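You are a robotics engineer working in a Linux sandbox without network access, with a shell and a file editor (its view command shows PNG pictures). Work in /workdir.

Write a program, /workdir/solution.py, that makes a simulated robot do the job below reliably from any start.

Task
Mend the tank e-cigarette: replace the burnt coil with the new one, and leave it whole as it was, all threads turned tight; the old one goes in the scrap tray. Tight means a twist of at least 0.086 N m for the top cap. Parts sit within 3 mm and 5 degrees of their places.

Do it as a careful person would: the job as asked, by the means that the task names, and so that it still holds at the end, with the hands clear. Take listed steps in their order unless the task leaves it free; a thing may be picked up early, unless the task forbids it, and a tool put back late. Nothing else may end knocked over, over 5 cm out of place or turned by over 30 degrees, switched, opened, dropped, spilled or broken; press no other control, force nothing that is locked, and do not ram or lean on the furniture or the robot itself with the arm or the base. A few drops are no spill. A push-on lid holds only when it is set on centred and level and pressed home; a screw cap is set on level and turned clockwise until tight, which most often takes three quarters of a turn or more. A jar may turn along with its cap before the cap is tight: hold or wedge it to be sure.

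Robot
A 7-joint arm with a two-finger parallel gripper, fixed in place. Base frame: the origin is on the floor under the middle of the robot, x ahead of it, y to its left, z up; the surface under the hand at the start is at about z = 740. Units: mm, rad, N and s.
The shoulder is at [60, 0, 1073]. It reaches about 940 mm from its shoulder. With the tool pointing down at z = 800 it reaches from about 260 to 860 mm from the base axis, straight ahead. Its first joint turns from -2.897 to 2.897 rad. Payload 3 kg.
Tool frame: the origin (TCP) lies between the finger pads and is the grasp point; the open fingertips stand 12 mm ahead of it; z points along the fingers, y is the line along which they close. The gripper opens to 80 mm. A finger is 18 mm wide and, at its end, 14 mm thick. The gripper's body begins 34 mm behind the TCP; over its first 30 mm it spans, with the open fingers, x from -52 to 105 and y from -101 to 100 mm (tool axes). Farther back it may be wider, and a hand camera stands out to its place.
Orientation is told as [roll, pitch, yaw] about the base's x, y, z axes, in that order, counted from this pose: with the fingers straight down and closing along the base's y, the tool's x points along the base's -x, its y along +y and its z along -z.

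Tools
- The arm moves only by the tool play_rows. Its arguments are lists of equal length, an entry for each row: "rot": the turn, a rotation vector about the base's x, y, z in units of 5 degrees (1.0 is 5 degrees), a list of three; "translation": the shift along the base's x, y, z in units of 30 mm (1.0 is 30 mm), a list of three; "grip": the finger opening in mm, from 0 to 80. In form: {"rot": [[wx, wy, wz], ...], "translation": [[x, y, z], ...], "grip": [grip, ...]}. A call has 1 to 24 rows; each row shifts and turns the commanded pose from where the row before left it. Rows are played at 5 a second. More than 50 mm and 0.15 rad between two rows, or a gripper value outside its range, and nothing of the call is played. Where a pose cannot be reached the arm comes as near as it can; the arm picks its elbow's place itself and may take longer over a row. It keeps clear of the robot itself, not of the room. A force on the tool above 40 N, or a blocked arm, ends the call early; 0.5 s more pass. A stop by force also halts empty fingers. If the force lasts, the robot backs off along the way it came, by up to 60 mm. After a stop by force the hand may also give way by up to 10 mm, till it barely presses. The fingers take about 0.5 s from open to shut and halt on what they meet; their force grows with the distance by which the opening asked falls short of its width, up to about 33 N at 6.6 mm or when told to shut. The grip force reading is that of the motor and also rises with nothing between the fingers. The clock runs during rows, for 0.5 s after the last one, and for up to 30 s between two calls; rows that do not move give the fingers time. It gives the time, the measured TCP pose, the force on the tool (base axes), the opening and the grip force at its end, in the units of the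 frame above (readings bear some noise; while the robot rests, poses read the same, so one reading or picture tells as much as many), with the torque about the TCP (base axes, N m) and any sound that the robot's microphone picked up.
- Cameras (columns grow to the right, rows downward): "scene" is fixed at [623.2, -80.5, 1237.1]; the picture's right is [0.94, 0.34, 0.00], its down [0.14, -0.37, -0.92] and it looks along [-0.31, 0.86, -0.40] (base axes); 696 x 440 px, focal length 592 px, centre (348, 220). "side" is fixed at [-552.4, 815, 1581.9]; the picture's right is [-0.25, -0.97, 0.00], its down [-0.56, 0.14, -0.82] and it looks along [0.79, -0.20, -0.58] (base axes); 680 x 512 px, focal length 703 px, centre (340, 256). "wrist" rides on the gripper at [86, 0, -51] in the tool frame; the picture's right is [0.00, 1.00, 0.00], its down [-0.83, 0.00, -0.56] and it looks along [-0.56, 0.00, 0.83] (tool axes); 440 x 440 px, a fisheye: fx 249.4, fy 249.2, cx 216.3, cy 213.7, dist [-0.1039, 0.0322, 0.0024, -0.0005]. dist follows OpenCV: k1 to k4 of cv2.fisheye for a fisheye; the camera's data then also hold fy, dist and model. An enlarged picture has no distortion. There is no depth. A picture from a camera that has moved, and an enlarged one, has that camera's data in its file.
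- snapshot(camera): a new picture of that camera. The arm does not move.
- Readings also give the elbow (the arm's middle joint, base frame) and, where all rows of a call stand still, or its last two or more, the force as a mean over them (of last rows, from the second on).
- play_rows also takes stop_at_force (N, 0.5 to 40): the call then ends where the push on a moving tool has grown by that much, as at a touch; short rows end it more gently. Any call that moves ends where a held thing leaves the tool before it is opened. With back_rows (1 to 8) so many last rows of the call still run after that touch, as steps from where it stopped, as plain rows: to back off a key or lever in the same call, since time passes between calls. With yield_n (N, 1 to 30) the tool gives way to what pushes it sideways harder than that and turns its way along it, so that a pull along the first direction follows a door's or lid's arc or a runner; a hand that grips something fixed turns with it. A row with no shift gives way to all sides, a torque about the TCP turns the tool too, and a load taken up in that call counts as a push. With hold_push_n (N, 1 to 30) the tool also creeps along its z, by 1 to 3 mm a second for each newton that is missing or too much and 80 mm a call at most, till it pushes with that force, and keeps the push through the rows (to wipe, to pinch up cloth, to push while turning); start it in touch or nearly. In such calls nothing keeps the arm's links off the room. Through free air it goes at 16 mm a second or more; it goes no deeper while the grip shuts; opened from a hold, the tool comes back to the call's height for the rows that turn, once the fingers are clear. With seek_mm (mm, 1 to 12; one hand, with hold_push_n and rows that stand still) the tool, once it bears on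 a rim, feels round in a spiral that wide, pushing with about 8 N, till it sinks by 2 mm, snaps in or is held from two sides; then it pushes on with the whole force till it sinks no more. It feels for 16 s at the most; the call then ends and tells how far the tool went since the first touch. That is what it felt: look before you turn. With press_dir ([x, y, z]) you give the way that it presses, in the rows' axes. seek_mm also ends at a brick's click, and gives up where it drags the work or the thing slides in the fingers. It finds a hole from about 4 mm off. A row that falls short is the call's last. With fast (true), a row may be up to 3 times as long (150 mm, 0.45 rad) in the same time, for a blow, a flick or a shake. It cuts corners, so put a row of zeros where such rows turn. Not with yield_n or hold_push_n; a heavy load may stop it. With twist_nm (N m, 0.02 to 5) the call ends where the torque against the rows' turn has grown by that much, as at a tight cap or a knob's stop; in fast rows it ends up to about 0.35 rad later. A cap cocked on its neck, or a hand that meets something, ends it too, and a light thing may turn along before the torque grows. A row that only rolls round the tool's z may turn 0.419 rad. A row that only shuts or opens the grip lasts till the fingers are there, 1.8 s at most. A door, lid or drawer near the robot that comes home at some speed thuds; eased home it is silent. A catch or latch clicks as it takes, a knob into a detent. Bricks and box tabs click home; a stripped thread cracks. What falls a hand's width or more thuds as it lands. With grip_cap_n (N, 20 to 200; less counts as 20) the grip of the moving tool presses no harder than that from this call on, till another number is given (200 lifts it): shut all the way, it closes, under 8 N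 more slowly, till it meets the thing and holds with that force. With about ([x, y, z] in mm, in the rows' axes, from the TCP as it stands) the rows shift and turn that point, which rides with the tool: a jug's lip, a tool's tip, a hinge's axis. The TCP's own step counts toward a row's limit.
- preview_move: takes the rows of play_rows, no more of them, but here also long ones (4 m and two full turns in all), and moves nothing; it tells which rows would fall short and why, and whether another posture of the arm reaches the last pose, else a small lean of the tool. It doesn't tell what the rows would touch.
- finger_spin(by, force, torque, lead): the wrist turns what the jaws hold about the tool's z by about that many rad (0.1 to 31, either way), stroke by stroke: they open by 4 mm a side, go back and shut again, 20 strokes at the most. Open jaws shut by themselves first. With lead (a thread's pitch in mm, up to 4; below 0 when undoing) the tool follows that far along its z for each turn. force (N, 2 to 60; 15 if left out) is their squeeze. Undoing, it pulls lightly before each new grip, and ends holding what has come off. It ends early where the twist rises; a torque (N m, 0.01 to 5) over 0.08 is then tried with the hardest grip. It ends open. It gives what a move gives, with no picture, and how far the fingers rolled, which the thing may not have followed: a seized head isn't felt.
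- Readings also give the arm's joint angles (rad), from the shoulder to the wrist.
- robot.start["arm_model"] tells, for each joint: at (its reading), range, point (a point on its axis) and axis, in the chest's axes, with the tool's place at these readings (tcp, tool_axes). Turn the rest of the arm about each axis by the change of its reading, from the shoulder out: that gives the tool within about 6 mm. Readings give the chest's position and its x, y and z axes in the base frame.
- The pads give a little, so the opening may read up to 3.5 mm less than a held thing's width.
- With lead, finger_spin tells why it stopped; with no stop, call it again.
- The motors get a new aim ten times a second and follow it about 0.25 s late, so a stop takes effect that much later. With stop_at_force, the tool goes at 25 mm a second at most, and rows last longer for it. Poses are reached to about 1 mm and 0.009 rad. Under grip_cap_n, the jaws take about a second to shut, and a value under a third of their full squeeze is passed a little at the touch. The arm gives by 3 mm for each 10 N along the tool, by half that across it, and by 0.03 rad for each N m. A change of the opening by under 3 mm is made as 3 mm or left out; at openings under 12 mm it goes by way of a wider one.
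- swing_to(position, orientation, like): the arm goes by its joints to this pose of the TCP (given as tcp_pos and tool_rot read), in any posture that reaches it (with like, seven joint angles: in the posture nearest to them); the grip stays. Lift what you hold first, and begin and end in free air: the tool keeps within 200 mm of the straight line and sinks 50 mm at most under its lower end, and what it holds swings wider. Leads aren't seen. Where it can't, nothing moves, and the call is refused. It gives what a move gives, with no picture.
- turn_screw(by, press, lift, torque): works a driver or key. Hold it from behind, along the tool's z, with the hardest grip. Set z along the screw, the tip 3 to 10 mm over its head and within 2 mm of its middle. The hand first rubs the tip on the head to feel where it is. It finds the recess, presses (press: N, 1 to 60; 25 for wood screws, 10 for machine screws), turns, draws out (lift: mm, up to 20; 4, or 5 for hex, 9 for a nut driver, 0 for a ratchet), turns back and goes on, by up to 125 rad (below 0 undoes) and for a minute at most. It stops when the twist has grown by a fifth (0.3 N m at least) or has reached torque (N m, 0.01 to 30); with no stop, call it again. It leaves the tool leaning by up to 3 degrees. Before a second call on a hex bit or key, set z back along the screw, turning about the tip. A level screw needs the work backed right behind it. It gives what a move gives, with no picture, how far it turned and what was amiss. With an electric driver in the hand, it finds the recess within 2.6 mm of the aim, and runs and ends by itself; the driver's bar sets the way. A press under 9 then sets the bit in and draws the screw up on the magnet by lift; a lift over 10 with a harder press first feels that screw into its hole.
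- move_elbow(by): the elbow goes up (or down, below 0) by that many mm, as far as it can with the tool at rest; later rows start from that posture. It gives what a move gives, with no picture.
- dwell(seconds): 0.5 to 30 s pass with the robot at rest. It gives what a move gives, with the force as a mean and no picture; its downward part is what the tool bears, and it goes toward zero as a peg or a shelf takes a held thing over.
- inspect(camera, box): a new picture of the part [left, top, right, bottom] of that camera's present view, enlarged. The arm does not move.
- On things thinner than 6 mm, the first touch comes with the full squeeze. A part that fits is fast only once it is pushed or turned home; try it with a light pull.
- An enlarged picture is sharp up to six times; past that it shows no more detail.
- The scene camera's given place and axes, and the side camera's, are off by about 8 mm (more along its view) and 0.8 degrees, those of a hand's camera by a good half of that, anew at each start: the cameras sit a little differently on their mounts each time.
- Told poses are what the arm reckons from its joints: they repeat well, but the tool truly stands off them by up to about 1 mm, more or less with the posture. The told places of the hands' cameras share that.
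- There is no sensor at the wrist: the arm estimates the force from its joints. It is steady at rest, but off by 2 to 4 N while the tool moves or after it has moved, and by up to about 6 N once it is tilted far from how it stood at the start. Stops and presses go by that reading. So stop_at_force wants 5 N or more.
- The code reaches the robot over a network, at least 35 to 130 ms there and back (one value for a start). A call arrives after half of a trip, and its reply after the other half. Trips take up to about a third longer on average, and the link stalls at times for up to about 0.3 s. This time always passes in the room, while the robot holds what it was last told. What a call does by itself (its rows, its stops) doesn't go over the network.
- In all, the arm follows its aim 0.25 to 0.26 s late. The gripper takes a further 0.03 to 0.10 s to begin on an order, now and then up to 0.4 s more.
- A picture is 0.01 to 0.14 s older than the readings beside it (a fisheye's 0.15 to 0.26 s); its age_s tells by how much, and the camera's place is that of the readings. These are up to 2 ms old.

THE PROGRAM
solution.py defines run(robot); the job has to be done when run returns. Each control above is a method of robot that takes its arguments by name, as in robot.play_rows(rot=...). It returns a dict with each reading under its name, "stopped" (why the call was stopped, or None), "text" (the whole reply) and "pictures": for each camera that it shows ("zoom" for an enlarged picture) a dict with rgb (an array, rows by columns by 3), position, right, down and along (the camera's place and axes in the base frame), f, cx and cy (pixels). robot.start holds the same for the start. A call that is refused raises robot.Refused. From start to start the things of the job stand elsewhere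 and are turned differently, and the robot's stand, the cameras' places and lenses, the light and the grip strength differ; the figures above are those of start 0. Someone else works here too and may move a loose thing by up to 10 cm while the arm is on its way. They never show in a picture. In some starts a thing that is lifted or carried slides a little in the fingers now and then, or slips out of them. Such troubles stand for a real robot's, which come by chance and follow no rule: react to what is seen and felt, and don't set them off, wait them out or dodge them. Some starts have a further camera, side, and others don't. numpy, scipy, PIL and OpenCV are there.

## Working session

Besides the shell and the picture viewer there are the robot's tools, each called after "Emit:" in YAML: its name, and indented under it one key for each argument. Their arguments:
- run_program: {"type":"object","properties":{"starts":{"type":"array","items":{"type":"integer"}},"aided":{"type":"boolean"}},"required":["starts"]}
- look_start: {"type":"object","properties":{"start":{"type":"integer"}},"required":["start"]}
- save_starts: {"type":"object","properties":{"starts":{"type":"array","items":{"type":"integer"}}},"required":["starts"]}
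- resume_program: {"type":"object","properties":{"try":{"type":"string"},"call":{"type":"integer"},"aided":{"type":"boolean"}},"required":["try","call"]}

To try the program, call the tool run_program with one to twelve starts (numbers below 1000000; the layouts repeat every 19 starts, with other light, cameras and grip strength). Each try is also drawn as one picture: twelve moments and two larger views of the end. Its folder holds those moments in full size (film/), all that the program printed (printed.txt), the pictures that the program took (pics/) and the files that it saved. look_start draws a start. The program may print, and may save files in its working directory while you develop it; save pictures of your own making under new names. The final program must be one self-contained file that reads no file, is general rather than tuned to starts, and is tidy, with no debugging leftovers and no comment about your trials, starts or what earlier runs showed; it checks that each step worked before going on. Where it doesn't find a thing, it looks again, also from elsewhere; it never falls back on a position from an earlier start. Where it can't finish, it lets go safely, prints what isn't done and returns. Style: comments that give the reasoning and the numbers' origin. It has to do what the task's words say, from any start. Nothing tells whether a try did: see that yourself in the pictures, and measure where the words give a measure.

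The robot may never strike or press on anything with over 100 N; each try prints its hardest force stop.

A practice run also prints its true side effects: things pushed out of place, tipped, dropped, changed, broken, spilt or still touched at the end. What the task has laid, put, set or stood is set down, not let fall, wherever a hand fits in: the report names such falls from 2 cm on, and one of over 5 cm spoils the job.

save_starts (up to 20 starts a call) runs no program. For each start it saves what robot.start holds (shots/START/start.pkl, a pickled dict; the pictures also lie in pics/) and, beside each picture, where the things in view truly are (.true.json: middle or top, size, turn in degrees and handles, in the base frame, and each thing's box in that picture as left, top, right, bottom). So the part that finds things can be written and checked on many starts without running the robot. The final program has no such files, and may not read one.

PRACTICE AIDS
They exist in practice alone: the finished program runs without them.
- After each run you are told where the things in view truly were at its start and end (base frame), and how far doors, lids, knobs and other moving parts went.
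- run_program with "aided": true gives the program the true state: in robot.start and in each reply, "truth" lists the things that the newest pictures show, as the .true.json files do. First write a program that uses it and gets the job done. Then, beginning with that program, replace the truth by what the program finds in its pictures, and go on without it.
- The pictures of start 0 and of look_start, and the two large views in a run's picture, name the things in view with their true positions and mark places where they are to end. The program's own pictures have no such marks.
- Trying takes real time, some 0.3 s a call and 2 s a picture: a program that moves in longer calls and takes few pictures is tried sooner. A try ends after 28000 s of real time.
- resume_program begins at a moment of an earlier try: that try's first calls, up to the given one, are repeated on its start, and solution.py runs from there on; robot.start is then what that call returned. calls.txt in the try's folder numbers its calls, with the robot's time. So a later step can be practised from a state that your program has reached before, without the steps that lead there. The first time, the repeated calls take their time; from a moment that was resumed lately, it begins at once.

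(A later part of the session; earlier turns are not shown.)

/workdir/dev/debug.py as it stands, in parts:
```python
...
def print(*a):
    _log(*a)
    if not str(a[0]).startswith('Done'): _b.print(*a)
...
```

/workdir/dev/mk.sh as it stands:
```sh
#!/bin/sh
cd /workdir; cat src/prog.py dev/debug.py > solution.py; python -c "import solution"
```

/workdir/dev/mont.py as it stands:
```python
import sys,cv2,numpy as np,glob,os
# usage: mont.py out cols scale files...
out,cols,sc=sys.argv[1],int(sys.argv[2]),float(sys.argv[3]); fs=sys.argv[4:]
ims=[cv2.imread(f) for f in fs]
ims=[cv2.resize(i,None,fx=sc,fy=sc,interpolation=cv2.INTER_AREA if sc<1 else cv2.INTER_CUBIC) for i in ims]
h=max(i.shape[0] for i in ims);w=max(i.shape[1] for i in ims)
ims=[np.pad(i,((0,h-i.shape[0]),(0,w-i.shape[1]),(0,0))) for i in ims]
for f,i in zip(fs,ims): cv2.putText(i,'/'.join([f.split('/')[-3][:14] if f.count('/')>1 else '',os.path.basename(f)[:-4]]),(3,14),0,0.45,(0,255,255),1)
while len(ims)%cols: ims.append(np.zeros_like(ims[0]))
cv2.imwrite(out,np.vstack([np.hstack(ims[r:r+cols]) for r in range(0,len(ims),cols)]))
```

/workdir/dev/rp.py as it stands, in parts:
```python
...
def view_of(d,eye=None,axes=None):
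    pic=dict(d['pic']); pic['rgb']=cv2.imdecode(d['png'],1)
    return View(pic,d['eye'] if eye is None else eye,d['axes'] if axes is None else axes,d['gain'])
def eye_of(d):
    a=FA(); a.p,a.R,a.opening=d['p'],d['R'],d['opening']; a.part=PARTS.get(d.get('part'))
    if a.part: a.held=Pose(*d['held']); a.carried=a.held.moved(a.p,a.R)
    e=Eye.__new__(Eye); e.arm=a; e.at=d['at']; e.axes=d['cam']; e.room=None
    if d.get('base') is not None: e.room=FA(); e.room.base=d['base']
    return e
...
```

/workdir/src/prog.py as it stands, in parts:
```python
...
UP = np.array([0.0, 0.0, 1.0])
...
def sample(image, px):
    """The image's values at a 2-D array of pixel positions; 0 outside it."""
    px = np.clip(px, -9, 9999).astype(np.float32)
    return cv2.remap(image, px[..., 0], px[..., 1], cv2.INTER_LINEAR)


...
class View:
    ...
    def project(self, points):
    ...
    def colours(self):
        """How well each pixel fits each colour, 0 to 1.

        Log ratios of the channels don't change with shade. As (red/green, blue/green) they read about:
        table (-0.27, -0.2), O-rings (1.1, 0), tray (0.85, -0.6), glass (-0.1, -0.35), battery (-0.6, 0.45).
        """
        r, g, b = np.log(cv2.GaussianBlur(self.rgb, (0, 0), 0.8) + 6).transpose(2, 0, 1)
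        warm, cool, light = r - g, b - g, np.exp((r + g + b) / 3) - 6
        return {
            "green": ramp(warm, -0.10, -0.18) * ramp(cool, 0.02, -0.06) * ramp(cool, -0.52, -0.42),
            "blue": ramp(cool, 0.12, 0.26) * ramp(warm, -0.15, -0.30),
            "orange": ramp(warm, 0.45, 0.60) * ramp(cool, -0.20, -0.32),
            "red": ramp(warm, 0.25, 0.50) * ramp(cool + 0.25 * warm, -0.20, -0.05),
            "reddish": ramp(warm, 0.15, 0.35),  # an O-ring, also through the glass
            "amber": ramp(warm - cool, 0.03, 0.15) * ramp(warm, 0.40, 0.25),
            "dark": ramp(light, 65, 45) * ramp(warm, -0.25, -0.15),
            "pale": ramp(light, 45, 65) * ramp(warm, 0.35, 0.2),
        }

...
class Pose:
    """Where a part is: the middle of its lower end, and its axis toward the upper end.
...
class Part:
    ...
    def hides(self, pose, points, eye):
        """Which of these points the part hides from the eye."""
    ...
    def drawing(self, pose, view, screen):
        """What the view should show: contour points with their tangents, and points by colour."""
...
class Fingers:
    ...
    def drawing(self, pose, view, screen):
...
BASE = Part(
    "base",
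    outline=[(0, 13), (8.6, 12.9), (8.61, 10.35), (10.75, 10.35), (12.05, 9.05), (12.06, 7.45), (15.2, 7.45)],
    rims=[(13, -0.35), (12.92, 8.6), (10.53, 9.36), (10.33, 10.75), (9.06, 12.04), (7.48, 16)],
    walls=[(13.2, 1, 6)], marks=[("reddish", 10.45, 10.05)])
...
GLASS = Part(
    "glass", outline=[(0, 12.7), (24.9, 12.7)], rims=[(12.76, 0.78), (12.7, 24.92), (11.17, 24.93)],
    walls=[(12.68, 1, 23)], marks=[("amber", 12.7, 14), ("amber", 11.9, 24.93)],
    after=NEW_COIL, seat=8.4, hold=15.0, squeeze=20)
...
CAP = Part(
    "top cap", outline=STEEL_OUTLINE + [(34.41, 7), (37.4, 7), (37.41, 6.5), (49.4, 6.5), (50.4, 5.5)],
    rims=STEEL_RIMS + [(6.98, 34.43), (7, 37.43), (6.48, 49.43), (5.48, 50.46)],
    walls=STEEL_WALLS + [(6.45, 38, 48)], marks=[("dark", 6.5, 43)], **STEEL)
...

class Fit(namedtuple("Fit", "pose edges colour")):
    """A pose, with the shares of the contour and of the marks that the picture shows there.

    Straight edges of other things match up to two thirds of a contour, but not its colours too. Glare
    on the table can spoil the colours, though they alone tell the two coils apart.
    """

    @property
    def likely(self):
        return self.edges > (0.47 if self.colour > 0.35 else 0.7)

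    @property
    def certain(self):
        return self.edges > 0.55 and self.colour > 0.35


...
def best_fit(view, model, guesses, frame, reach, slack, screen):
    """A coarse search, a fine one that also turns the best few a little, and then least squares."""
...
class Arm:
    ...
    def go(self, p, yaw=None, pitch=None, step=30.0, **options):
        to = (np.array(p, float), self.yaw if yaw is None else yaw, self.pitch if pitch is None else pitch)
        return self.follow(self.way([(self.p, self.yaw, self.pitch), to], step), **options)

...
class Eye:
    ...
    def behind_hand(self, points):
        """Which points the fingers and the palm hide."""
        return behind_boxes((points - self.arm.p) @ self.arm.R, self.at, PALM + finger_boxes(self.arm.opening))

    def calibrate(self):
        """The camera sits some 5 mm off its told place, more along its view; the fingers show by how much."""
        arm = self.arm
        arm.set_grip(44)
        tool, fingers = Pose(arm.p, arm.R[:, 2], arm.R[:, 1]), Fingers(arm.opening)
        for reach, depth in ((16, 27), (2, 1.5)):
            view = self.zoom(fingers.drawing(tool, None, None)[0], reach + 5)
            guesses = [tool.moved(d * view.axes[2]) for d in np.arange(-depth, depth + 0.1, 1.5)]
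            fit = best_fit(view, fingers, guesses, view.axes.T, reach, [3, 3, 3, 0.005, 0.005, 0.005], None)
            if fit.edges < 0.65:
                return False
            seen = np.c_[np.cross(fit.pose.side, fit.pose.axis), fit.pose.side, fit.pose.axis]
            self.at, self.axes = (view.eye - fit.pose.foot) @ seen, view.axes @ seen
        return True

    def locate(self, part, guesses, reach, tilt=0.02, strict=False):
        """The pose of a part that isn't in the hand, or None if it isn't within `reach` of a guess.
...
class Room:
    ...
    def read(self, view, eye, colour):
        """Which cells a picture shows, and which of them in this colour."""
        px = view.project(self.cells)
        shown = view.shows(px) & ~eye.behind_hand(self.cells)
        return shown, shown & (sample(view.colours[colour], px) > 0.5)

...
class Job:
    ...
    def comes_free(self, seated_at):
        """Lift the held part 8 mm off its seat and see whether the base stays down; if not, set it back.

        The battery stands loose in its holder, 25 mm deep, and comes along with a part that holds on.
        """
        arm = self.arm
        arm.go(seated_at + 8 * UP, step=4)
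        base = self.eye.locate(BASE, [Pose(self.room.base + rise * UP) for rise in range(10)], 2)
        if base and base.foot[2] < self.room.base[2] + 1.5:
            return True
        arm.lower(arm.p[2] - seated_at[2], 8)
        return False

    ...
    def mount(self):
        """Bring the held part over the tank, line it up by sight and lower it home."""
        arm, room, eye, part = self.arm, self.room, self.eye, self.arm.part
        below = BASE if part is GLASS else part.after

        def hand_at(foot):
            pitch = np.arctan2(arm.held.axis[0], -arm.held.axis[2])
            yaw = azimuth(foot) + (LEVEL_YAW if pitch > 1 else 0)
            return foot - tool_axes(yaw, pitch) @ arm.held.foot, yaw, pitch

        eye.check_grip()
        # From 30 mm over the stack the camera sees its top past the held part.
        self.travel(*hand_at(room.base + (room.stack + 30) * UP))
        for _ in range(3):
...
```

```bash
cd /workdir && python dev/scan.py runs/032_*; grep -E "fit|heard|finger|stopped" runs/032_start35/log.txt | sed -n '30,200p' | cut -c1-175 | sed 's/axis.*edges/e/; s/(.*px.mm,//' | tail -52; python dev/mont.py /tmp/m.png 2 1 runs/031_start14/fit009.jpg runs/031_start35/fit009.jpg
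```

```text
032_start35 | t313 snap, spin15.98, t587 slid [ 0.02 -0.03  2.07  0.    0.   -0.04], t593 snap | fin 0.95/0.98 new 0.65/0.00 bas 0.75/0.93 gla 0.77/0.00 mou 0.64/0.42
   fit029 new coil   n=3 reach=4 foot [599.19 100.91 845.48] e 0.81 colour 0.59   0.3s)
 80 t=313 play_r n=16 {'stop_at_force': 15} p=[597.1, 94.6, 849.9] q7=0.23 o=13.3 F=[-0.4, -2.0, 11.4] heard: snap
   fit030 new coil   n=4 reach=5 foot [599.7  100.67 833.68] e 0.87 colour 1.00   0.4s)
   fit031 glass      n=19 reach=14 foot [499.07  83.01 740.1 ] e 0.85 colour 0.00   0.7s)
   fit032 glass      n=19 reach=14 foot [499.5   82.27 740.55] e 0.93 colour 0.73   0.6s)
   fit033 glass      n=1 reach=10 foot [499.59  81.3  739.4 ] e 0.92 colour 0.92   0.1s)
   fit034 glass      n=1 reach=4 foot [498.93  82.14 739.16] e 0.94 colour 0.97   0.1s)
   fit035 glass      n=3 reach=4 foot [499.34  81.28 751.68] e 0.90 colour 0.98   0.2s)
   fit036 base       n=1 reach=5 foot [598.65 100.72 825.22] e 0.77 colour 1.00   0.1s)
   fit037 glass      n=3 reach=4 foot [598.5  100.43 859.18] e 0.82 colour 0.99   0.2s)
   fit038 glass      n=4 reach=5 foot [599.1  100.52 833.27] e 0.85 colour 0.94   0.4s)
   fit039 top cap    n=74 reach=24 foot [568.43 322.77 756.86] e 0.31 colour 1.00   3.0s)
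   fit040 bare top cap n=74 reach=24 foot [572.66 348.16 757.08] e 0.27 colour 1.00   2.5s)
   fit041 top cap    n=74 reach=24 foot [569.93 300.69 753.09] e 0.22 colour 1.00   3.2s)
   fit042 bare top cap n=74 reach=24 foot [553.79 271.27 757.  ] e 0.21 colour 0.96   2.5s)
   fit043 top cap    n=74 reach=24 foot [585.51 279.73 757.16] e 0.23 colour 0.82   3.0s)
   fit044 bare top cap n=74 reach=24 foot [658.   242.95 757.18] e 0.28 colour 1.00   2.4s)
   fit045 top cap    n=74 reach=24 foot [645.83  45.08 749.57] e 0.23 colour 0.98   3.4s)
   fit046 bare top cap n=74 reach=24 foot [588.62  28.29 752.92] e 0.36 colour 0.99   2.5s)
   fit047 top cap    n=74 reach=24 foot [483.42  31.   752.9 ] e 0.49 colour 0.00   3.0s)
   fit048 bare top cap n=74 reach=24 foot [483.41  31.01 752.93] e 0.62 colour 1.00   2.4s)
   fit049 top cap    n=74 reach=14 foot [483.77  31.07 753.16] e 0.51 colour 0.00   3.2s)
   fit050 bare top cap n=74 reach=14 foot [483.61  31.   753.25] e 0.75 colour 1.00   2.3s)
   fit051 bare top cap n=5 reach=10 foot [484.16  30.44 753.13] e 0.78 colour 1.00   0.4s)
   fit052 bare top cap n=5 reach=4 foot [484.37  30.6  752.98] e 0.78 colour 1.00   0.4s)
   fit053 bare top cap n=3 reach=4 foot [484.08  30.02 764.29] e 0.80 colour 0.87   0.2s)
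   fit054 glass      n=1 reach=5 foot [599.89 100.14 834.12] e 0.77 colour 1.00   0.1s)
   fit055 bare top cap n=3 reach=4 foot [599.07 100.69 862.21] e 0.86 colour 0.80   0.3s)
148 t=432 play_r n=24 {'stop_at_force': 7} p=[596.7, 94.8, 867.5] q7=0.29 o=25.1 F=[1.1, -0.5, 0.7] stopped in row 24: the force on the tool changed by as much as was asked; t
   fit056 top cap    n=4 reach=5 foot [599.3  100.14 839.07] e 0.48 colour 0.00   0.5s)
   fit057 bare top cap n=4 reach=5 foot [599.11 100.29 839.11] e 0.78 colour 1.00   0.4s)
   fit058 bare top cap n=1 reach=10 foot [598.95 100.2  839.75] e 0.82 colour 1.00   0.1s)
   fit059 bare top cap n=1 reach=4 foot [599.36  99.9  839.6 ] e 0.82 colour 1.00   0.1s)
161 t=517 finger n=0 {'by': 20, 'force': 25, 'torque': 0.17, 'lead': 0.85} p=[599.3, 99.6, 871.9] q7=-0.52 o=39.0 F=[2.0, -1.2, 0.4] fingers rolled: 15.987 strokes: 8 stopped:
   fit060 top cap    n=4 reach=5 foot [599.27 100.09 837.58] e 0.48 colour 0.00   0.5s)
   fit061 bare top cap n=4 reach=5 foot [599.28 100.22 837.42] e 0.80 colour 1.00   0.4s)
   fit062 mouthpiece n=38 reach=13 foot [603.19  19.7  747.17] e 0.79 colour 0.98   0.7s)
   fit063 mouthpiece n=38 reach=14 foot [603.89  18.96 747.08] e 0.72 colour 1.00   0.9s)
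   fit064 mouthpiece n=5 reach=10 foot [604.62  18.23 747.13] e 0.64 colour 0.70   0.3s)
   fit065 mouthpiece n=5 reach=4 foot [604.74  18.75 747.12] e 0.73 colour 0.53   0.3s)
   fit066 mouthpiece n=3 reach=4 foot [605.43  18.58 759.96] e 0.77 colour 0.62   0.2s)
   fit067 mouthpiece n=3 reach=4 foot [438.63  81.78 759.2 ] e 0.79 colour 0.67   0.2s)
189 t=555 play_r n=6 {'stop_at_force': 6} p=[440.2, 70.4, 754.6] q7=-0.61 o=21.5 F=[-0.8, -0.1, -0.6] stopped in row 6: the force on the tool changed by as much as was asked; 
   fit068 mouthpiece n=38 reach=14 foot [442.53  81.87 747.43] e 0.68 colour 0.94   0.8s)
   fit069 mouthpiece n=5 reach=10 foot [443.07  81.19 747.48] e 0.86 colour 0.74   0.3s)
   fit070 mouthpiece n=5 reach=4 foot [443.07  80.9  747.44] e 0.85 colour 0.42   0.3s)
   fit071 mouthpiece n=3 reach=4 foot [442.19  81.92 758.92] e 0.80 colour 0.66   0.1s)
   fit072 bare top cap n=1 reach=5 foot [599.98 100.18 837.57] e 0.81 colour 1.00   0.1s)
   fit073 mouthpiece n=3 reach=4 foot [600.59 102.05 875.61] e 0.88 colour 0.96   0.2s)
213 t=593 play_r n=15 {'stop_at_force': 15} p=[596.9, 92.3, 883.7] q7=0.35 o=11.6 F=[-1.8, 1.5, -1.2] heard: snap stopped in row 15: the force on the tool changed by as much a
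   fit074 mouthpiece n=4 reach=5 foot [599.06 100.06 865.83] e 0.84 colour 1.00   0.2s)
```

View /tmp/m.png

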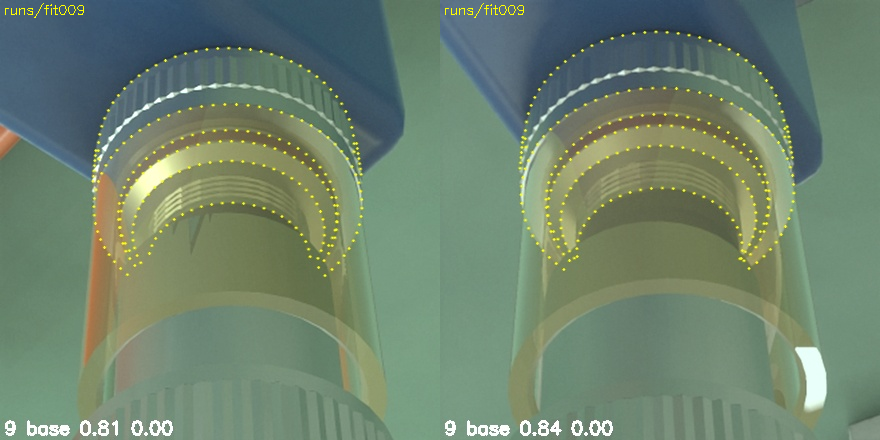

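```bash
cd /workdir && python - <<'E'
import sys; sys.path.insert(0,'/workdir/dev'); from rp import *
o=[];g=[]
for f in sorted(glob.glob('/workdir/runs/0[23][1278]*/fit*.pkl')):
    d=L(f)
    if d['name']=='glass' and d['edges']>.7 and len(d['guesses'])==19 and 'gain' in d:
        v=view_of(d); e=eye_of(d); m=GLASS.drawing(Pose(*d['fit']),v,e.behind_hand)[2]
        o.append('%d:'%d['reach']+'/'.join('%.2f'%sample(v.colours[c],v.project(p)[None]).mean() for c,p in m))
    if d['name']=='base' and d.get('part')=='top cap':
        v=view_of(d); e=eye_of(d)
        fit=best_fit(v,GLASS,[Pose(d['base']+(8.4+r)*UP) for r in range(10)],np.eye(3),2,d['slack'],lambda p:e.behind_hand(p)|CAP.hides(e.arm.carried,p,v.eye)|BASE.hides(Pose(d['base']),p,v.eye))
        g.append('%.2f/%.2f z%.1f'%(fit.edges,fit.colour,fit.pose.foot[2]))
print(' '.join(o)); print(g)
E
```

```text
12:0.61/1.00 12:0.31/1.00 12:0.63/1.00 12:0.47/1.00 12:0.51/1.00 12:0.63/1.00 12:0.00/1.00 12:0.02/1.00 12:0.71/1.00 12:0.53/1.00 12:0.68/1.00 12:0.33/1.00 12:0.44/1.00 12:0.37/1.00 12:0.46/1.00 14:0.50/1.00 14:0.65/1.00 14:0.49/1.00 14:0.47/1.00 13:0.00/1.00 14:0.54/1.00
['0.81/0.96 z833.9', '0.80/0.98 z833.4', '0.83/0.97 z833.2', '0.92/0.94 z833.0']
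```

```bash
cd /workdir && python - <<'E'
s=open('src/prog.py').read()
def rep(old,new):
    global s
    assert s.count(old)==1,old
    s=s.replace(old,new)
rep('marks=[("amber", 12.7, 14), ("amber", 11.9, 24.93)],','marks=[("amber", 11.9, 24.93), ("amber", 11.9, -0.03)],')
rep('''class Fit(''','''def landmark(part):
    """What to watch under a part on the tank. The glass is centred by the base, not by the coil."""
    return BASE if part is GLASS else part.after


class Fit(''')
rep('''        arm = self.arm
        arm.go(seated_at + 8 * UP, step=4)
        base = self.eye.locate(BASE, [Pose(self.room.base + rise * UP) for rise in range(10)], 2)
        if base and base.foot[2] < self.room.base[2] + 1.5:
            return True
''','''        arm, below = self.arm, landmark(self.arm.part)
        arm.go(seated_at + 8 * UP, step=4)
        at_rest = self.room.base + below.seat * UP
        seen = self.eye.locate(below, [Pose(at_rest + rise * UP) for rise in range(11)], 2)
        if seen and seen.foot[2] < at_rest[2] + 2.5:
            return True
''')
rep("see whether the base stays down","see whether the rest stays down")
rep("        below = BASE if part is GLASS else part.after\n\n        def hand_at","        below = landmark(part)\n\n        def hand_at")
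rep("# an O-ring, also through the glass","# an O-ring, also in dim light")
open('src/prog.py','w').write(s)
E
dev/mk.sh
```

```text
(no output)
```

Emit:
run_program:
  starts: [20,22,24,25,27,29,30,32,34,36]
  aided: true

```text
start 20: the program ran to its end; ended at 78 s after 79 calls; force stops 0; side effects: none; picture: runs/033_start20/film.png
truly, at the start (base frame, mm): tank glass middle [389.0, 530.0, 846.0], turned -45.0 degrees; new coil middle [460.0, 517.0, 747.0], turned -146.0 degrees; top cap middle [389.0, 530.0, 855.0], turned -45.0 degrees; mouthpiece middle [389.0, 530.0, 877.0], turned -45.0 degrees; scrap tray top [315.0, 464.0, 744.0], turned -97.0 degrees
truly, at the end (base frame, mm): tank glass middle [389.0, 530.0, 846.0], turned -45.0 degrees; new coil middle [460.0, 517.0, 747.0], turned -146.0 degrees; top cap middle [389.0, 530.0, 855.0], turned -45.0 degrees; mouthpiece middle [389.0, 530.0, 877.0], turned -45.0 degrees; scrap tray top [315.0, 464.0, 744.0], turned -97.0 degrees
Stopped: no e-cigarette in sight. Not done: find the e-cigarette, the tray and the new coil; unscrew the top cap; lift off the glass; put the burnt coil in the tray; push in the new coil; set the glass on; screw the top cap tight, with its mouthpiece.

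start 22: the program ran to its end; ended at 848 s after 262 calls; force stops 2, the hardest at 51 N; side effects: tk mod was pushed out of place; picture: runs/033_start22/film.png
truly, at the start (base frame, mm): tank glass middle [460.0, 601.0, 846.0], turned -45.0 degrees; new coil middle [364.0, 612.0, 747.0], turned 73.0 degrees; top cap middle [460.0, 601.0, 855.0], turned -45.0 degrees; mouthpiece middle [460.0, 601.0, 877.0], turned -45.0 degrees; scrap tray top [304.0, 757.0, 744.0], turned -45.0 degrees
truly, at the end (base frame, mm): tank glass middle [414.0, 465.0, 840.0], turned -114.0 degrees; new coil middle [364.0, 612.0, 747.0], turned 73.0 degrees; top cap middle [414.0, 465.0, 851.0], turned 120.0 degrees; mouthpiece middle [414.0, 465.0, 873.0], turned -156.0 degrees; scrap tray top [304.0, 757.0, 744.0], turned -45.0 degrees; returned e-cigarette middle [417.0, 474.0, 787.0], turned -110.0 degrees; coil block middle [573.0, 474.0, 748.0], turned -45.0 degrees; scrap tray middle [304.0, 757.0, 751.0], turned -45.0 degrees; tank leaflet middle [671.0, 774.0, 873.0], turned -55.0 degrees
While trying to take off the top cap: the top cap slipped out of the fingers.
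While trying to take off the top cap: the arm was stopped on its way.
Stopped: the top cap is nowhere in sight. Not done: unscrew the top cap; lift off the glass; put the burnt coil in the tray; push in the new coil; set the glass on; screw the top cap tight, with its mouthpiece.

start 24: the program ran to its end; ended at 144 s after 63 calls; force stops 0; side effects: none; picture: runs/033_start24/film.png
truly, at the start (base frame, mm): tank glass middle [600.0, 100.0, 846.0], turned -90.0 degrees; new coil middle [625.0, -17.0, 747.0], turned 51.0 degrees; top cap middle [600.0, 100.0, 855.0], turned -90.0 degrees; mouthpiece middle [600.0, 100.0, 877.0], turned -90.0 degrees; scrap tray top [686.0, 149.0, 744.0], turned -85.0 degrees; returned e-cigarette middle [600.0, 109.0, 793.0], turned -90.0 degrees
truly, at the end (base frame, mm): tank glass middle [357.0, -65.0, 753.0], turned -176.0 degrees; new coil middle [625.0, -17.0, 747.0], turned 51.0 degrees; top cap middle [538.0, -7.0, 753.0], turned -40.0 degrees; mouthpiece middle [509.0, 88.0, 747.0], turned -61.0 degrees; burnt coil middle [599.0, 99.0, 846.0], turned -90.0 degrees; scrap tray top [686.0, 149.0, 744.0], turned -85.0 degrees; returned e-cigarette middle [600.0, 110.0, 793.0], turned -90.0 degrees; scrap tray middle [686.0, 149.0, 751.0], turned -85.0 degrees; coil block middle [590.0, -70.0, 748.0], turned -90.0 degrees; tank leaflet middle [884.0, 138.0, 873.0], turned -87.0 degrees
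Stopped: couldn't take off the glass. Not done: lift off the glass; put the burnt coil in the tray; push in the new coil; set the glass on; screw the top cap tight, with its mouthpiece.

start 25: the program ran to its end; ended at 365 s after 167 calls; force stops 0; side effects: none; picture: runs/033_start25/film.png
truly, at the start (base frame, mm): tank glass middle [354.0, 636.0, 846.0], turned -45.0 degrees; new coil middle [377.0, 453.0, 747.0], turned -31.0 degrees; top cap middle [354.0, 636.0, 855.0], turned -45.0 degrees; mouthpiece middle [354.0, 636.0, 877.0], turned -45.0 degrees; scrap tray top [198.0, 792.0, 744.0], turned -45.0 degrees; returned e-cigarette middle [347.0, 643.0, 793.0], turned -45.0 degrees; coil block middle [467.0, 509.0, 748.0], turned -45.0 degrees
truly, at the end (base frame, mm): tank glass middle [354.0, 637.0, 846.0], turned -40.0 degrees; new coil middle [354.0, 637.0, 844.0], turned -61.0 degrees; top cap middle [354.0, 637.0, 855.0], turned 111.0 degrees; mouthpiece middle [354.0, 637.0, 877.0], turned 111.0 degrees; burnt coil middle [196.0, 778.0, 754.0], turned -31.0 degrees; scrap tray top [198.0, 792.0, 744.0], turned -45.0 degrees; returned e-cigarette middle [347.0, 643.0, 793.0], turned -44.0 degrees; coil block middle [467.0, 509.0, 748.0], turned -45.0 degrees; tank leaflet middle [599.0, 786.0, 873.0], turned -33.0 degrees; scrap tray middle [198.0, 792.0, 751.0], turned -45.0 degrees

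start 27: the program ran to its end; ended at 366 s after 169 calls; force stops 0; side effects: none; picture: runs/033_start27/film.png
truly, at the start (base frame, mm): tank glass middle [600.0, 100.0, 846.0], turned -90.0 degrees; new coil middle [507.0, -54.0, 747.0], turned 58.0 degrees; top cap middle [600.0, 100.0, 855.0], turned -90.0 degrees; mouthpiece middle [600.0, 100.0, 877.0], turned -90.0 degrees; scrap tray top [600.0, 320.0, 744.0], turned -90.0 degrees; scrap tray middle [600.0, 320.0, 751.0], turned -90.0 degrees; returned e-cigarette middle [600.0, 109.0, 793.0], turned -90.0 degrees
truly, at the end (base frame, mm): tank glass middle [600.0, 100.0, 846.0], turned -19.0 degrees; new coil middle [600.0, 100.0, 845.0], turned -114.0 degrees; top cap middle [600.0, 100.0, 855.0], turned 69.0 degrees; mouthpiece middle [600.0, 100.0, 877.0], turned 69.0 degrees; burnt coil middle [600.0, 320.0, 754.0], turned -69.0 degrees; scrap tray top [600.0, 320.0, 744.0], turned -90.0 degrees; returned e-cigarette middle [600.0, 109.0, 793.0], turned -89.0 degrees; tank leaflet middle [831.0, 54.0, 873.0], turned -107.0 degrees; coil block middle [590.0, -70.0, 748.0], turned -90.0 degrees; scrap tray middle [600.0, 320.0, 751.0], turned -90.0 degrees

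start 29: the program ran to its end; ended at 86 s after 95 calls; force stops 0; side effects: none; picture: runs/033_start29/film.png
truly, at the start (base frame, mm): tank glass middle [600.0, 100.0, 846.0], turned -90.0 degrees; new coil middle [479.0, -54.0, 747.0], turned 172.0 degrees; top cap middle [600.0, 100.0, 855.0], turned -90.0 degrees; mouthpiece middle [600.0, 100.0, 877.0], turned -90.0 degrees; scrap tray top [600.0, 320.0, 744.0], turned -90.0 degrees; returned e-cigarette middle [600.0, 109.0, 793.0], turned -90.0 degrees; coil block middle [590.0, -70.0, 748.0], turned -90.0 degrees; tank leaflet middle [847.0, 181.0, 873.0], turned -73.0 degrees; scrap tray middle [600.0, 320.0, 751.0], turned -90.0 degrees
truly, at the end (base frame, mm): tank glass middle [600.0, 100.0, 846.0], turned -90.0 degrees; new coil middle [479.0, -54.0, 747.0], turned 172.0 degrees; top cap middle [600.0, 100.0, 855.0], turned -90.0 degrees; mouthpiece middle [600.0, 100.0, 877.0], turned -90.0 degrees; scrap tray top [600.0, 320.0, 744.0], turned -90.0 degrees
Stopped: no e-cigarette in sight. Not done: find the e-cigarette, the tray and the new coil; unscrew the top cap; lift off the glass; put the burnt coil in the tray; push in the new coil; set the glass on; screw the top cap tight, with its mouthpiece.

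start 30: the program ran to its end; ended at 396 s after 186 calls; force stops 0; side effects: none; picture: runs/033_start30/film.png
truly, at the start (base frame, mm): tank glass middle [389.0, 530.0, 846.0], turned -45.0 degrees; new coil middle [369.0, 638.0, 747.0], turned 1.0 degrees; top cap middle [389.0, 530.0, 855.0], turned -45.0 degrees; mouthpiece middle [389.0, 530.0, 877.0], turned -45.0 degrees; scrap tray top [233.0, 686.0, 744.0], turned -45.0 degrees
truly, at the end (base frame, mm): tank glass middle [389.0, 530.0, 846.0], turned 122.0 degrees; top cap middle [389.0, 530.0, 855.0], turned 105.0 degrees; mouthpiece middle [389.0, 530.0, 877.0], turned 105.0 degrees; burnt coil middle [233.0, 686.0, 754.0], turned -28.0 degrees; scrap tray top [233.0, 686.0, 744.0], turned -45.0 degrees; returned e-cigarette middle [382.0, 537.0, 793.0], turned -44.0 degrees; coil block middle [502.0, 403.0, 748.0], turned -45.0 degrees; scrap tray middle [233.0, 686.0, 751.0], turned -45.0 degrees; tank leaflet middle [692.0, 678.0, 873.0], turned -54.0 degrees
While trying to put the new coil on: the new coil isn't where it was.

start 32: the program ran to its end; ended at 385 s after 187 calls; force stops 0; side effects: none; picture: runs/033_start32/film.png
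truly, at the start (base frame, mm): tank glass middle [389.0, 530.0, 846.0], turned -45.0 degrees; new coil middle [301.0, 535.0, 747.0], turned -45.0 degrees; top cap middle [389.0, 530.0, 855.0], turned -45.0 degrees; mouthpiece middle [389.0, 530.0, 877.0], turned -45.0 degrees; scrap tray top [233.0, 686.0, 744.0], turned -45.0 degrees; scrap tray middle [233.0, 686.0, 751.0], turned -45.0 degrees; returned e-cigarette middle [383.0, 537.0, 793.0], turned -45.0 degrees
truly, at the end (base frame, mm): tank glass middle [389.0, 531.0, 846.0], turned -44.0 degrees; new coil middle [389.0, 531.0, 845.0], turned -65.0 degrees; top cap middle [389.0, 531.0, 855.0], turned 103.0 degrees; mouthpiece middle [389.0, 531.0, 877.0], turned 103.0 degrees; burnt coil middle [233.0, 687.0, 754.0], turned -27.0 degrees; scrap tray top [233.0, 686.0, 744.0], turned -45.0 degrees; returned e-cigarette middle [382.0, 537.0, 793.0], turned -44.0 degrees; coil block middle [502.0, 403.0, 748.0], turned -45.0 degrees; tank leaflet middle [617.0, 703.0, 873.0], turned -35.0 degrees; scrap tray middle [233.0, 686.0, 751.0], turned -45.0 degrees

start 34: the program ran to its end; ended at 374 s after 185 calls; force stops 0; side effects: none; picture: runs/033_start34/film.png
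truly, at the start (base frame, mm): tank glass middle [460.0, 460.0, 846.0], turned -45.0 degrees; new coil middle [454.0, 383.0, 747.0], turned 164.0 degrees; top cap middle [460.0, 460.0, 855.0], turned -45.0 degrees; mouthpiece middle [460.0, 460.0, 877.0], turned -45.0 degrees; scrap tray top [304.0, 615.0, 744.0], turned -45.0 degrees; coil block middle [573.0, 332.0, 748.0], turned -45.0 degrees; returned e-cigarette middle [453.0, 466.0, 793.0], turned -45.0 degrees
truly, at the end (base frame, mm): tank glass middle [460.0, 460.0, 846.0], turned -36.0 degrees; new coil middle [460.0, 460.0, 844.0], turned -75.0 degrees; top cap middle [460.0, 460.0, 855.0], turned 114.0 degrees; mouthpiece middle [460.0, 460.0, 877.0], turned 114.0 degrees; burnt coil middle [305.0, 615.0, 754.0], turned -25.0 degrees; scrap tray top [304.0, 615.0, 744.0], turned -45.0 degrees; returned e-cigarette middle [453.0, 466.0, 793.0], turned -44.0 degrees; coil block middle [573.0, 332.0, 748.0], turned -45.0 degrees; tank leaflet middle [570.0, 712.0, 873.0], turned -50.0 degrees; scrap tray middle [304.0, 615.0, 751.0], turned -45.0 degrees

start 36: the program ran to its end; ended at 382 s after 185 calls; force stops 0; side effects: none; picture: runs/033_start36/film.png
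truly, at the start (base frame, mm): tank glass middle [354.0, 636.0, 846.0], turned -45.0 degrees; new coil middle [332.0, 536.0, 747.0], turned -7.0 degrees; top cap middle [354.0, 636.0, 855.0], turned -45.0 degrees; mouthpiece middle [354.0, 636.0, 877.0], turned -45.0 degrees; scrap tray top [198.0, 792.0, 744.0], turned -45.0 degrees
truly, at the end (base frame, mm): tank glass middle [353.0, 637.0, 846.0], turned -63.0 degrees; new coil middle [353.0, 637.0, 845.0], turned -58.0 degrees; top cap middle [353.0, 637.0, 855.0], turned -163.0 degrees; mouthpiece middle [353.0, 637.0, 877.0], turned -163.0 degrees; burnt coil middle [195.0, 777.0, 754.0], turned -29.0 degrees; scrap tray top [198.0, 792.0, 744.0], turned -45.0 degrees; returned e-cigarette middle [347.0, 643.0, 793.0], turned -44.0 degrees; coil block middle [467.0, 509.0, 748.0], turned -45.0 degrees; tank leaflet middle [531.0, 873.0, 873.0], turned -25.0 degrees; scrap tray middle [198.0, 792.0, 751.0], turned -45.0 degrees
```

```bash
cd /workdir && sh='cut -c1-260'; for s in 20 29; do echo == $s; grep -E "fit|camera" runs/033_start$s/log.txt | head -5 | $sh; done; echo == 22; awk '/Done: find/{f=1} f' runs/033_start22/log.txt | sed -n 10,42p | $sh | sed 's/(.*px.mm,//'; echo == 24;  awk '/Done: find/{f=1} f' runs/033_start24/log.txt | sed -n 10,32p | $sh| sed 's/(.*px.mm,//'
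```

```text
== 20
   fit001 fingers    n=37 reach=16 foot [ 355.81  421.26 1063.7 ] axis [ 0.    -0.003 -1.   ] edges 0.96 colour 0.73  (1.2 px/mm, 0.6s)
   fit002 fingers    n=3 reach=2 foot [ 356.84  424.37 1060.27] axis [-0.001 -0.002 -1.   ] edges 0.96 colour 0.86  (2.9 px/mm, 0.1s)
      camera [ 82.35   0.83 -47.02] [ 0.01 -0.13 -0.49] True
   fit003 fingers    n=37 reach=16 foot [ 324.13  606.22 1059.59] axis [ 0.003  0.001 -1.   ] edges 0.91 colour 0.82  (1.2 px/mm, 0.6s)
   fit004 fingers    n=3 reach=2 foot [ 323.92  606.22 1060.24] axis [ 0.003  0.002 -1.   ] edges 0.97 colour 0.90  (2.9 px/mm, 0.1s)
== 29
   fit001 fingers    n=37 reach=16 foot [ 472.81   90.26 1054.83] axis [ 0.003 -0.003 -1.   ] edges 0.96 colour 0.95  (1.1 px/mm, 0.5s)
   fit002 fingers    n=3 reach=2 foot [ 471.45   92.44 1059.94] axis [ 0.002 -0.002 -1.   ] edges 0.95 colour 0.96  (3.3 px/mm, 0.1s)
      camera [ 86.6    2.3  -55.64] [ 0.01 -0.07 -0.45] True
   fit003 fingers    n=37 reach=16 foot [ 569.98  248.2  1060.64] axis [ 0.002  0.002 -1.   ] edges 0.95 colour 0.96  (1.1 px/mm, 0.5s)
   fit004 fingers    n=3 reach=2 foot [ 569.65  248.41 1061.17] axis [ 0.002 -0.001 -1.   ] edges 0.97 colour 0.97  (3.3 px/mm, 0.1s)
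== 22
 26 t=93 finger n=0 {'by': -20, 'force': 25, 'lead': -0.85} p=[459.4, 600.4, 880.1] q7=-3.29 o=25.3 F=[0.2, 0.6, -1.1] fingers rolled: -16.232 strokes: 6 stopped: it has come off its thread and is still held
 27 t=94 play_r n=3 {'grip_cap_n': 33} p=[459.4, 600.4, 880.1] q7=-3.29 o=25.3 F=[0.2, 0.6, -1.1] 
 28 t=96 play_r n=2  p=[459.8, 600.7, 883.0] q7=-3.30 o=25.3 F=[0.6, 0.4, -1.3] 
   fit009 glass      n=11 reach=2 foot [460.06 601.29 834.09] axis [-0.006  0.001  1.   ] edges 0.91 colour 1.00   0.4s)
 30 t=97 play_r n=4  p=[460.0, 600.9, 903.2] q7=-3.30 o=11.7 F=[-1.5, 0.9, -1.0] 
   fit010 top cap    n=3 reach=4 foot [460.32 605.45 861.61] axis [0.003 0.064 0.998] edges 0.24 colour 0.67   0.3s)
   fit011 top cap    n=19 reach=12 foot [458.79 584.59 860.83] axis [0.05 0.66 0.75] edges 0.36 colour 0.93   0.7s)
      held [-0.05  0.   34.66] [ 0.011  0.    -1.   ] False
 33 t=100 play_r n=24  p=[474.4, 594.8, 903.7] q7=-2.73 o=0.0 F=[0.4, 0.0, 1.6] stopped in row 7: the held thing left the tool; the commanded pose is now the measured one
While trying to take off the top cap: the top cap slipped out of the fingers.
 34 t=102 play_r n=3  p=[474.4, 595.1, 903.7] q7=-2.74 o=13.8 F=[0.6, -0.4, -0.5] 
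 35 t=103 play_r n=3  p=[474.0, 595.2, 949.1] q7=-2.75 o=14.0 F=[1.1, -0.6, -1.9] 
 36 t=109 play_r n=24  p=[460.4, 601.8, 948.9] q7=-0.02 o=43.9 F=[1.4, 0.6, -0.7] 
 37 t=110 play_r n=4  p=[460.0, 601.7, 917.5] q7=0.10 o=43.9 F=[0.9, 0.4, 0.4] 
   fit012 top cap    n=4 reach=5 foot [459.6  601.33 839.79] axis [-0.004 -0.005  1.   ] edges 0.53 colour 0.98   0.5s)
 39 t=112 play_r n=4  p=[459.6, 601.5, 913.1] q7=0.10 o=40.0 F=[1.1, 0.2, 0.8] 
   fit013 top cap    n=1 reach=10 foot [459.49 601.49 839.93] axis [-0.006 -0.006  1.   ] edges 0.54 colour 0.95   0.2s)
 41 t=113 play_r n=2  p=[459.6, 601.4, 913.1] q7=0.10 o=40.0 F=[1.2, 0.2, 0.8] 
 42 t=115 play_r n=8 {'stop_at_force': 9} p=[459.3, 601.0, 875.0] q7=0.12 o=40.0 F=[1.0, 1.5, -0.2] 
   fit014 top cap    n=1 reach=4 foot [459.35 601.25 840.14] axis [-0.004 -0.007  1.   ] edges 0.53 colour 0.94   0.2s)
 44 t=117 play_r n=3 {'grip_cap_n': 33} p=[459.2, 601.0, 875.0] q7=0.12 o=25.3 F=[1.0, 1.4, -0.2] 
 45 t=188 finger n=0 {'by': -20, 'force': 25, 'lead': -0.85} p=[458.8, 600.9, 880.2] q7=-3.26 o=39.6 F=[-0.3, 1.0, -0.2] fingers rolled: -16.249 strokes: 7
 46 t=253 finger n=0 {'by': -20, 'force': 25, 'lead': -0.85} p=[459.9, 601.3, 883.8] q7=-3.41 o=38.4 F=[-0.4, 0.4, 0.2] fingers rolled: -12.758 strokes: 6
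 47 t=318 finger n=0 {'by': -20, 'force': 25, 'lead': -0.85} p=[459.4, 600.1, 889.7] q7=-0.88 o=24.6 F=[0.2, -0.1, -1.2] fingers rolled: -7.767 strokes: 6 stopped: it has come off its thread and is still held
 48 t=319 play_r n=3 {'grip_cap_n': 33} p=[459.4, 600.1, 889.6] q7=-0.88 o=24.6 F=[0.2, -0.2, -1.2] 
 49 t=320 play_r n=3  p=[459.2, 600.6, 884.5] q7=-0.88 o=24.6 F=[0.0, -0.2, -2.0] 
   fit015 glass      n=11 reach=2 foot [458.87 600.49 833.55] axis [-0.001 -0.002  1.   ] edges 0.65 colour 0.99   0.3s)
 51 t=322 play_r n=3  p=[459.4, 601.0, 904.5] q7=-0.89 o=24.6 F=[0.2, 0.1, -2.0] 
   fit016 top cap    n=3 reach=4 foot [460.86 599.31 863.11] axis [ 0.004 -0.025  1.   ] edges 0.44 colour 0.95   0.3s)
   fit017 top cap    n=19 reach=12 foot [460.28 599.69 860.24] axis [-0.033  0.053  0.998] edges 0.60 colour 1.00   0.7s)
      held [ 1.88 -0.2  44.25] [-0.069  0.006 -0.998] True
 54 t=327 play_r n=19  p=[553.1, 563.9, 867.8] q7=0.46 o=25.1 F=[-1.0, 0.3, -1.6] stops so far: 1, the hardest at 42 N stopped in row 18: the force on the tool passed its limit at 42 N (the readings are from after the stop); the commanded pose is now the measu
While trying to take off the top cap: the arm was stopped on its way.
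== 24
 26 t=33 play_r n=3 {'grip_cap_n': 33} p=[599.2, 99.9, 871.5] q7=-0.12 o=25.0 F=[0.4, -2.0, 2.7] 
 27 t=98 finger n=0 {'by': -20, 'force': 25, 'lead': -0.85} p=[598.9, 100.4, 879.2] q7=-3.55 o=25.3 F=[-0.2, -3.9, -1.3] fingers rolled: -16.581 strokes: 6 stopped: it has come off its thread and is still held
 28 t=99 play_r n=3 {'grip_cap_n': 33} p=[598.9, 100.4, 879.1] q7=-3.55 o=25.3 F=[-0.4, -3.8, -1.3] 
 29 t=100 play_r n=2  p=[599.0, 100.1, 881.3] q7=-3.55 o=25.3 F=[-0.3, -3.5, -0.6] 
   fit009 glass      n=11 reach=2 foot [600.46 100.69 833.32] axis [-0.003 -0.003  1.   ] edges 0.86 colour 1.00   0.4s)
 31 t=102 play_r n=4  p=[599.2, 100.0, 902.1] q7=-3.55 o=11.8 F=[-1.8, -1.4, 0.2] stopped in row 4: the held thing left the tool; the commanded pose is now the measured one
   fit010 top cap    n=3 reach=4 foot [603.57 108.25 861.85] axis [-0.03  -0.063  0.998] edges 0.18 colour 0.23   0.3s)
   fit011 top cap    n=19 reach=12 foot [589.95  83.74 865.88] axis [0.397 0.697 0.597] edges 0.31 colour 0.94   0.7s)
      held [-0.3   0.   33.53] [-0.012 -0.    -1.   ] False
 34 t=109 play_r n=24  p=[525.5, 86.5, 902.0] q7=-0.96 o=11.8 F=[1.7, -2.3, 0.2] heard: pop, thud
 35 t=112 play_r n=13  p=[500.0, 81.3, 785.0] q7=0.44 o=11.8 F=[0.1, -1.0, -0.2] 
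   fit012 top cap    n=3 reach=4 foot [499.08  80.98 753.02] axis [0.07  0.018 0.997] edges 0.16 colour 0.74   0.3s)
   fit013 top cap    n=19 reach=12 foot [535.76  87.75 758.27] axis [-0.737 -0.134  0.662] edges 0.21 colour 0.86   0.6s)
      held [-0.3   0.   33.53] [-0.012 -0.    -1.   ] False
 37 t=114 play_r n=2  p=[500.3, 81.4, 784.1] q7=0.44 o=11.8 F=[-0.4, -0.8, -0.3] 
 38 t=116 play_r n=6 {'stop_at_force': 6} p=[500.2, 81.7, 772.5] q7=0.47 o=11.8 F=[-0.3, -1.8, 0.6] 
 39 t=118 play_r n=3  p=[500.2, 81.7, 772.5] q7=0.47 o=25.9 F=[-0.8, -2.0, 0.8] 
 40 t=119 play_r n=3  p=[499.9, 81.4, 812.8] q7=0.34 o=25.9 F=[-0.2, -0.8, -0.4] 
Done: unscrew the top cap
 41 t=121 play_r n=9  p=[599.9, 99.4, 888.4] q7=0.25 o=43.8 F=[-1.1, -1.3, 0.8] 
   fit014 glass      n=4 reach=5 foot [596.69 101.99 833.56] axis [-0.008  0.009  1.   ] edges 0.23 colour 0.50   0.3s)
 43 t=123 play_r n=4  p=[598.5, 100.3, 888.6] q7=0.25 o=43.8 F=[-1.4, -1.9, 0.4] 
   fit015 glass      n=4 reach=5 foot [596.55  99.46 833.42] axis [-0.002 -0.015  1.   ] edges 0.24 colour 0.47   0.3s)
```

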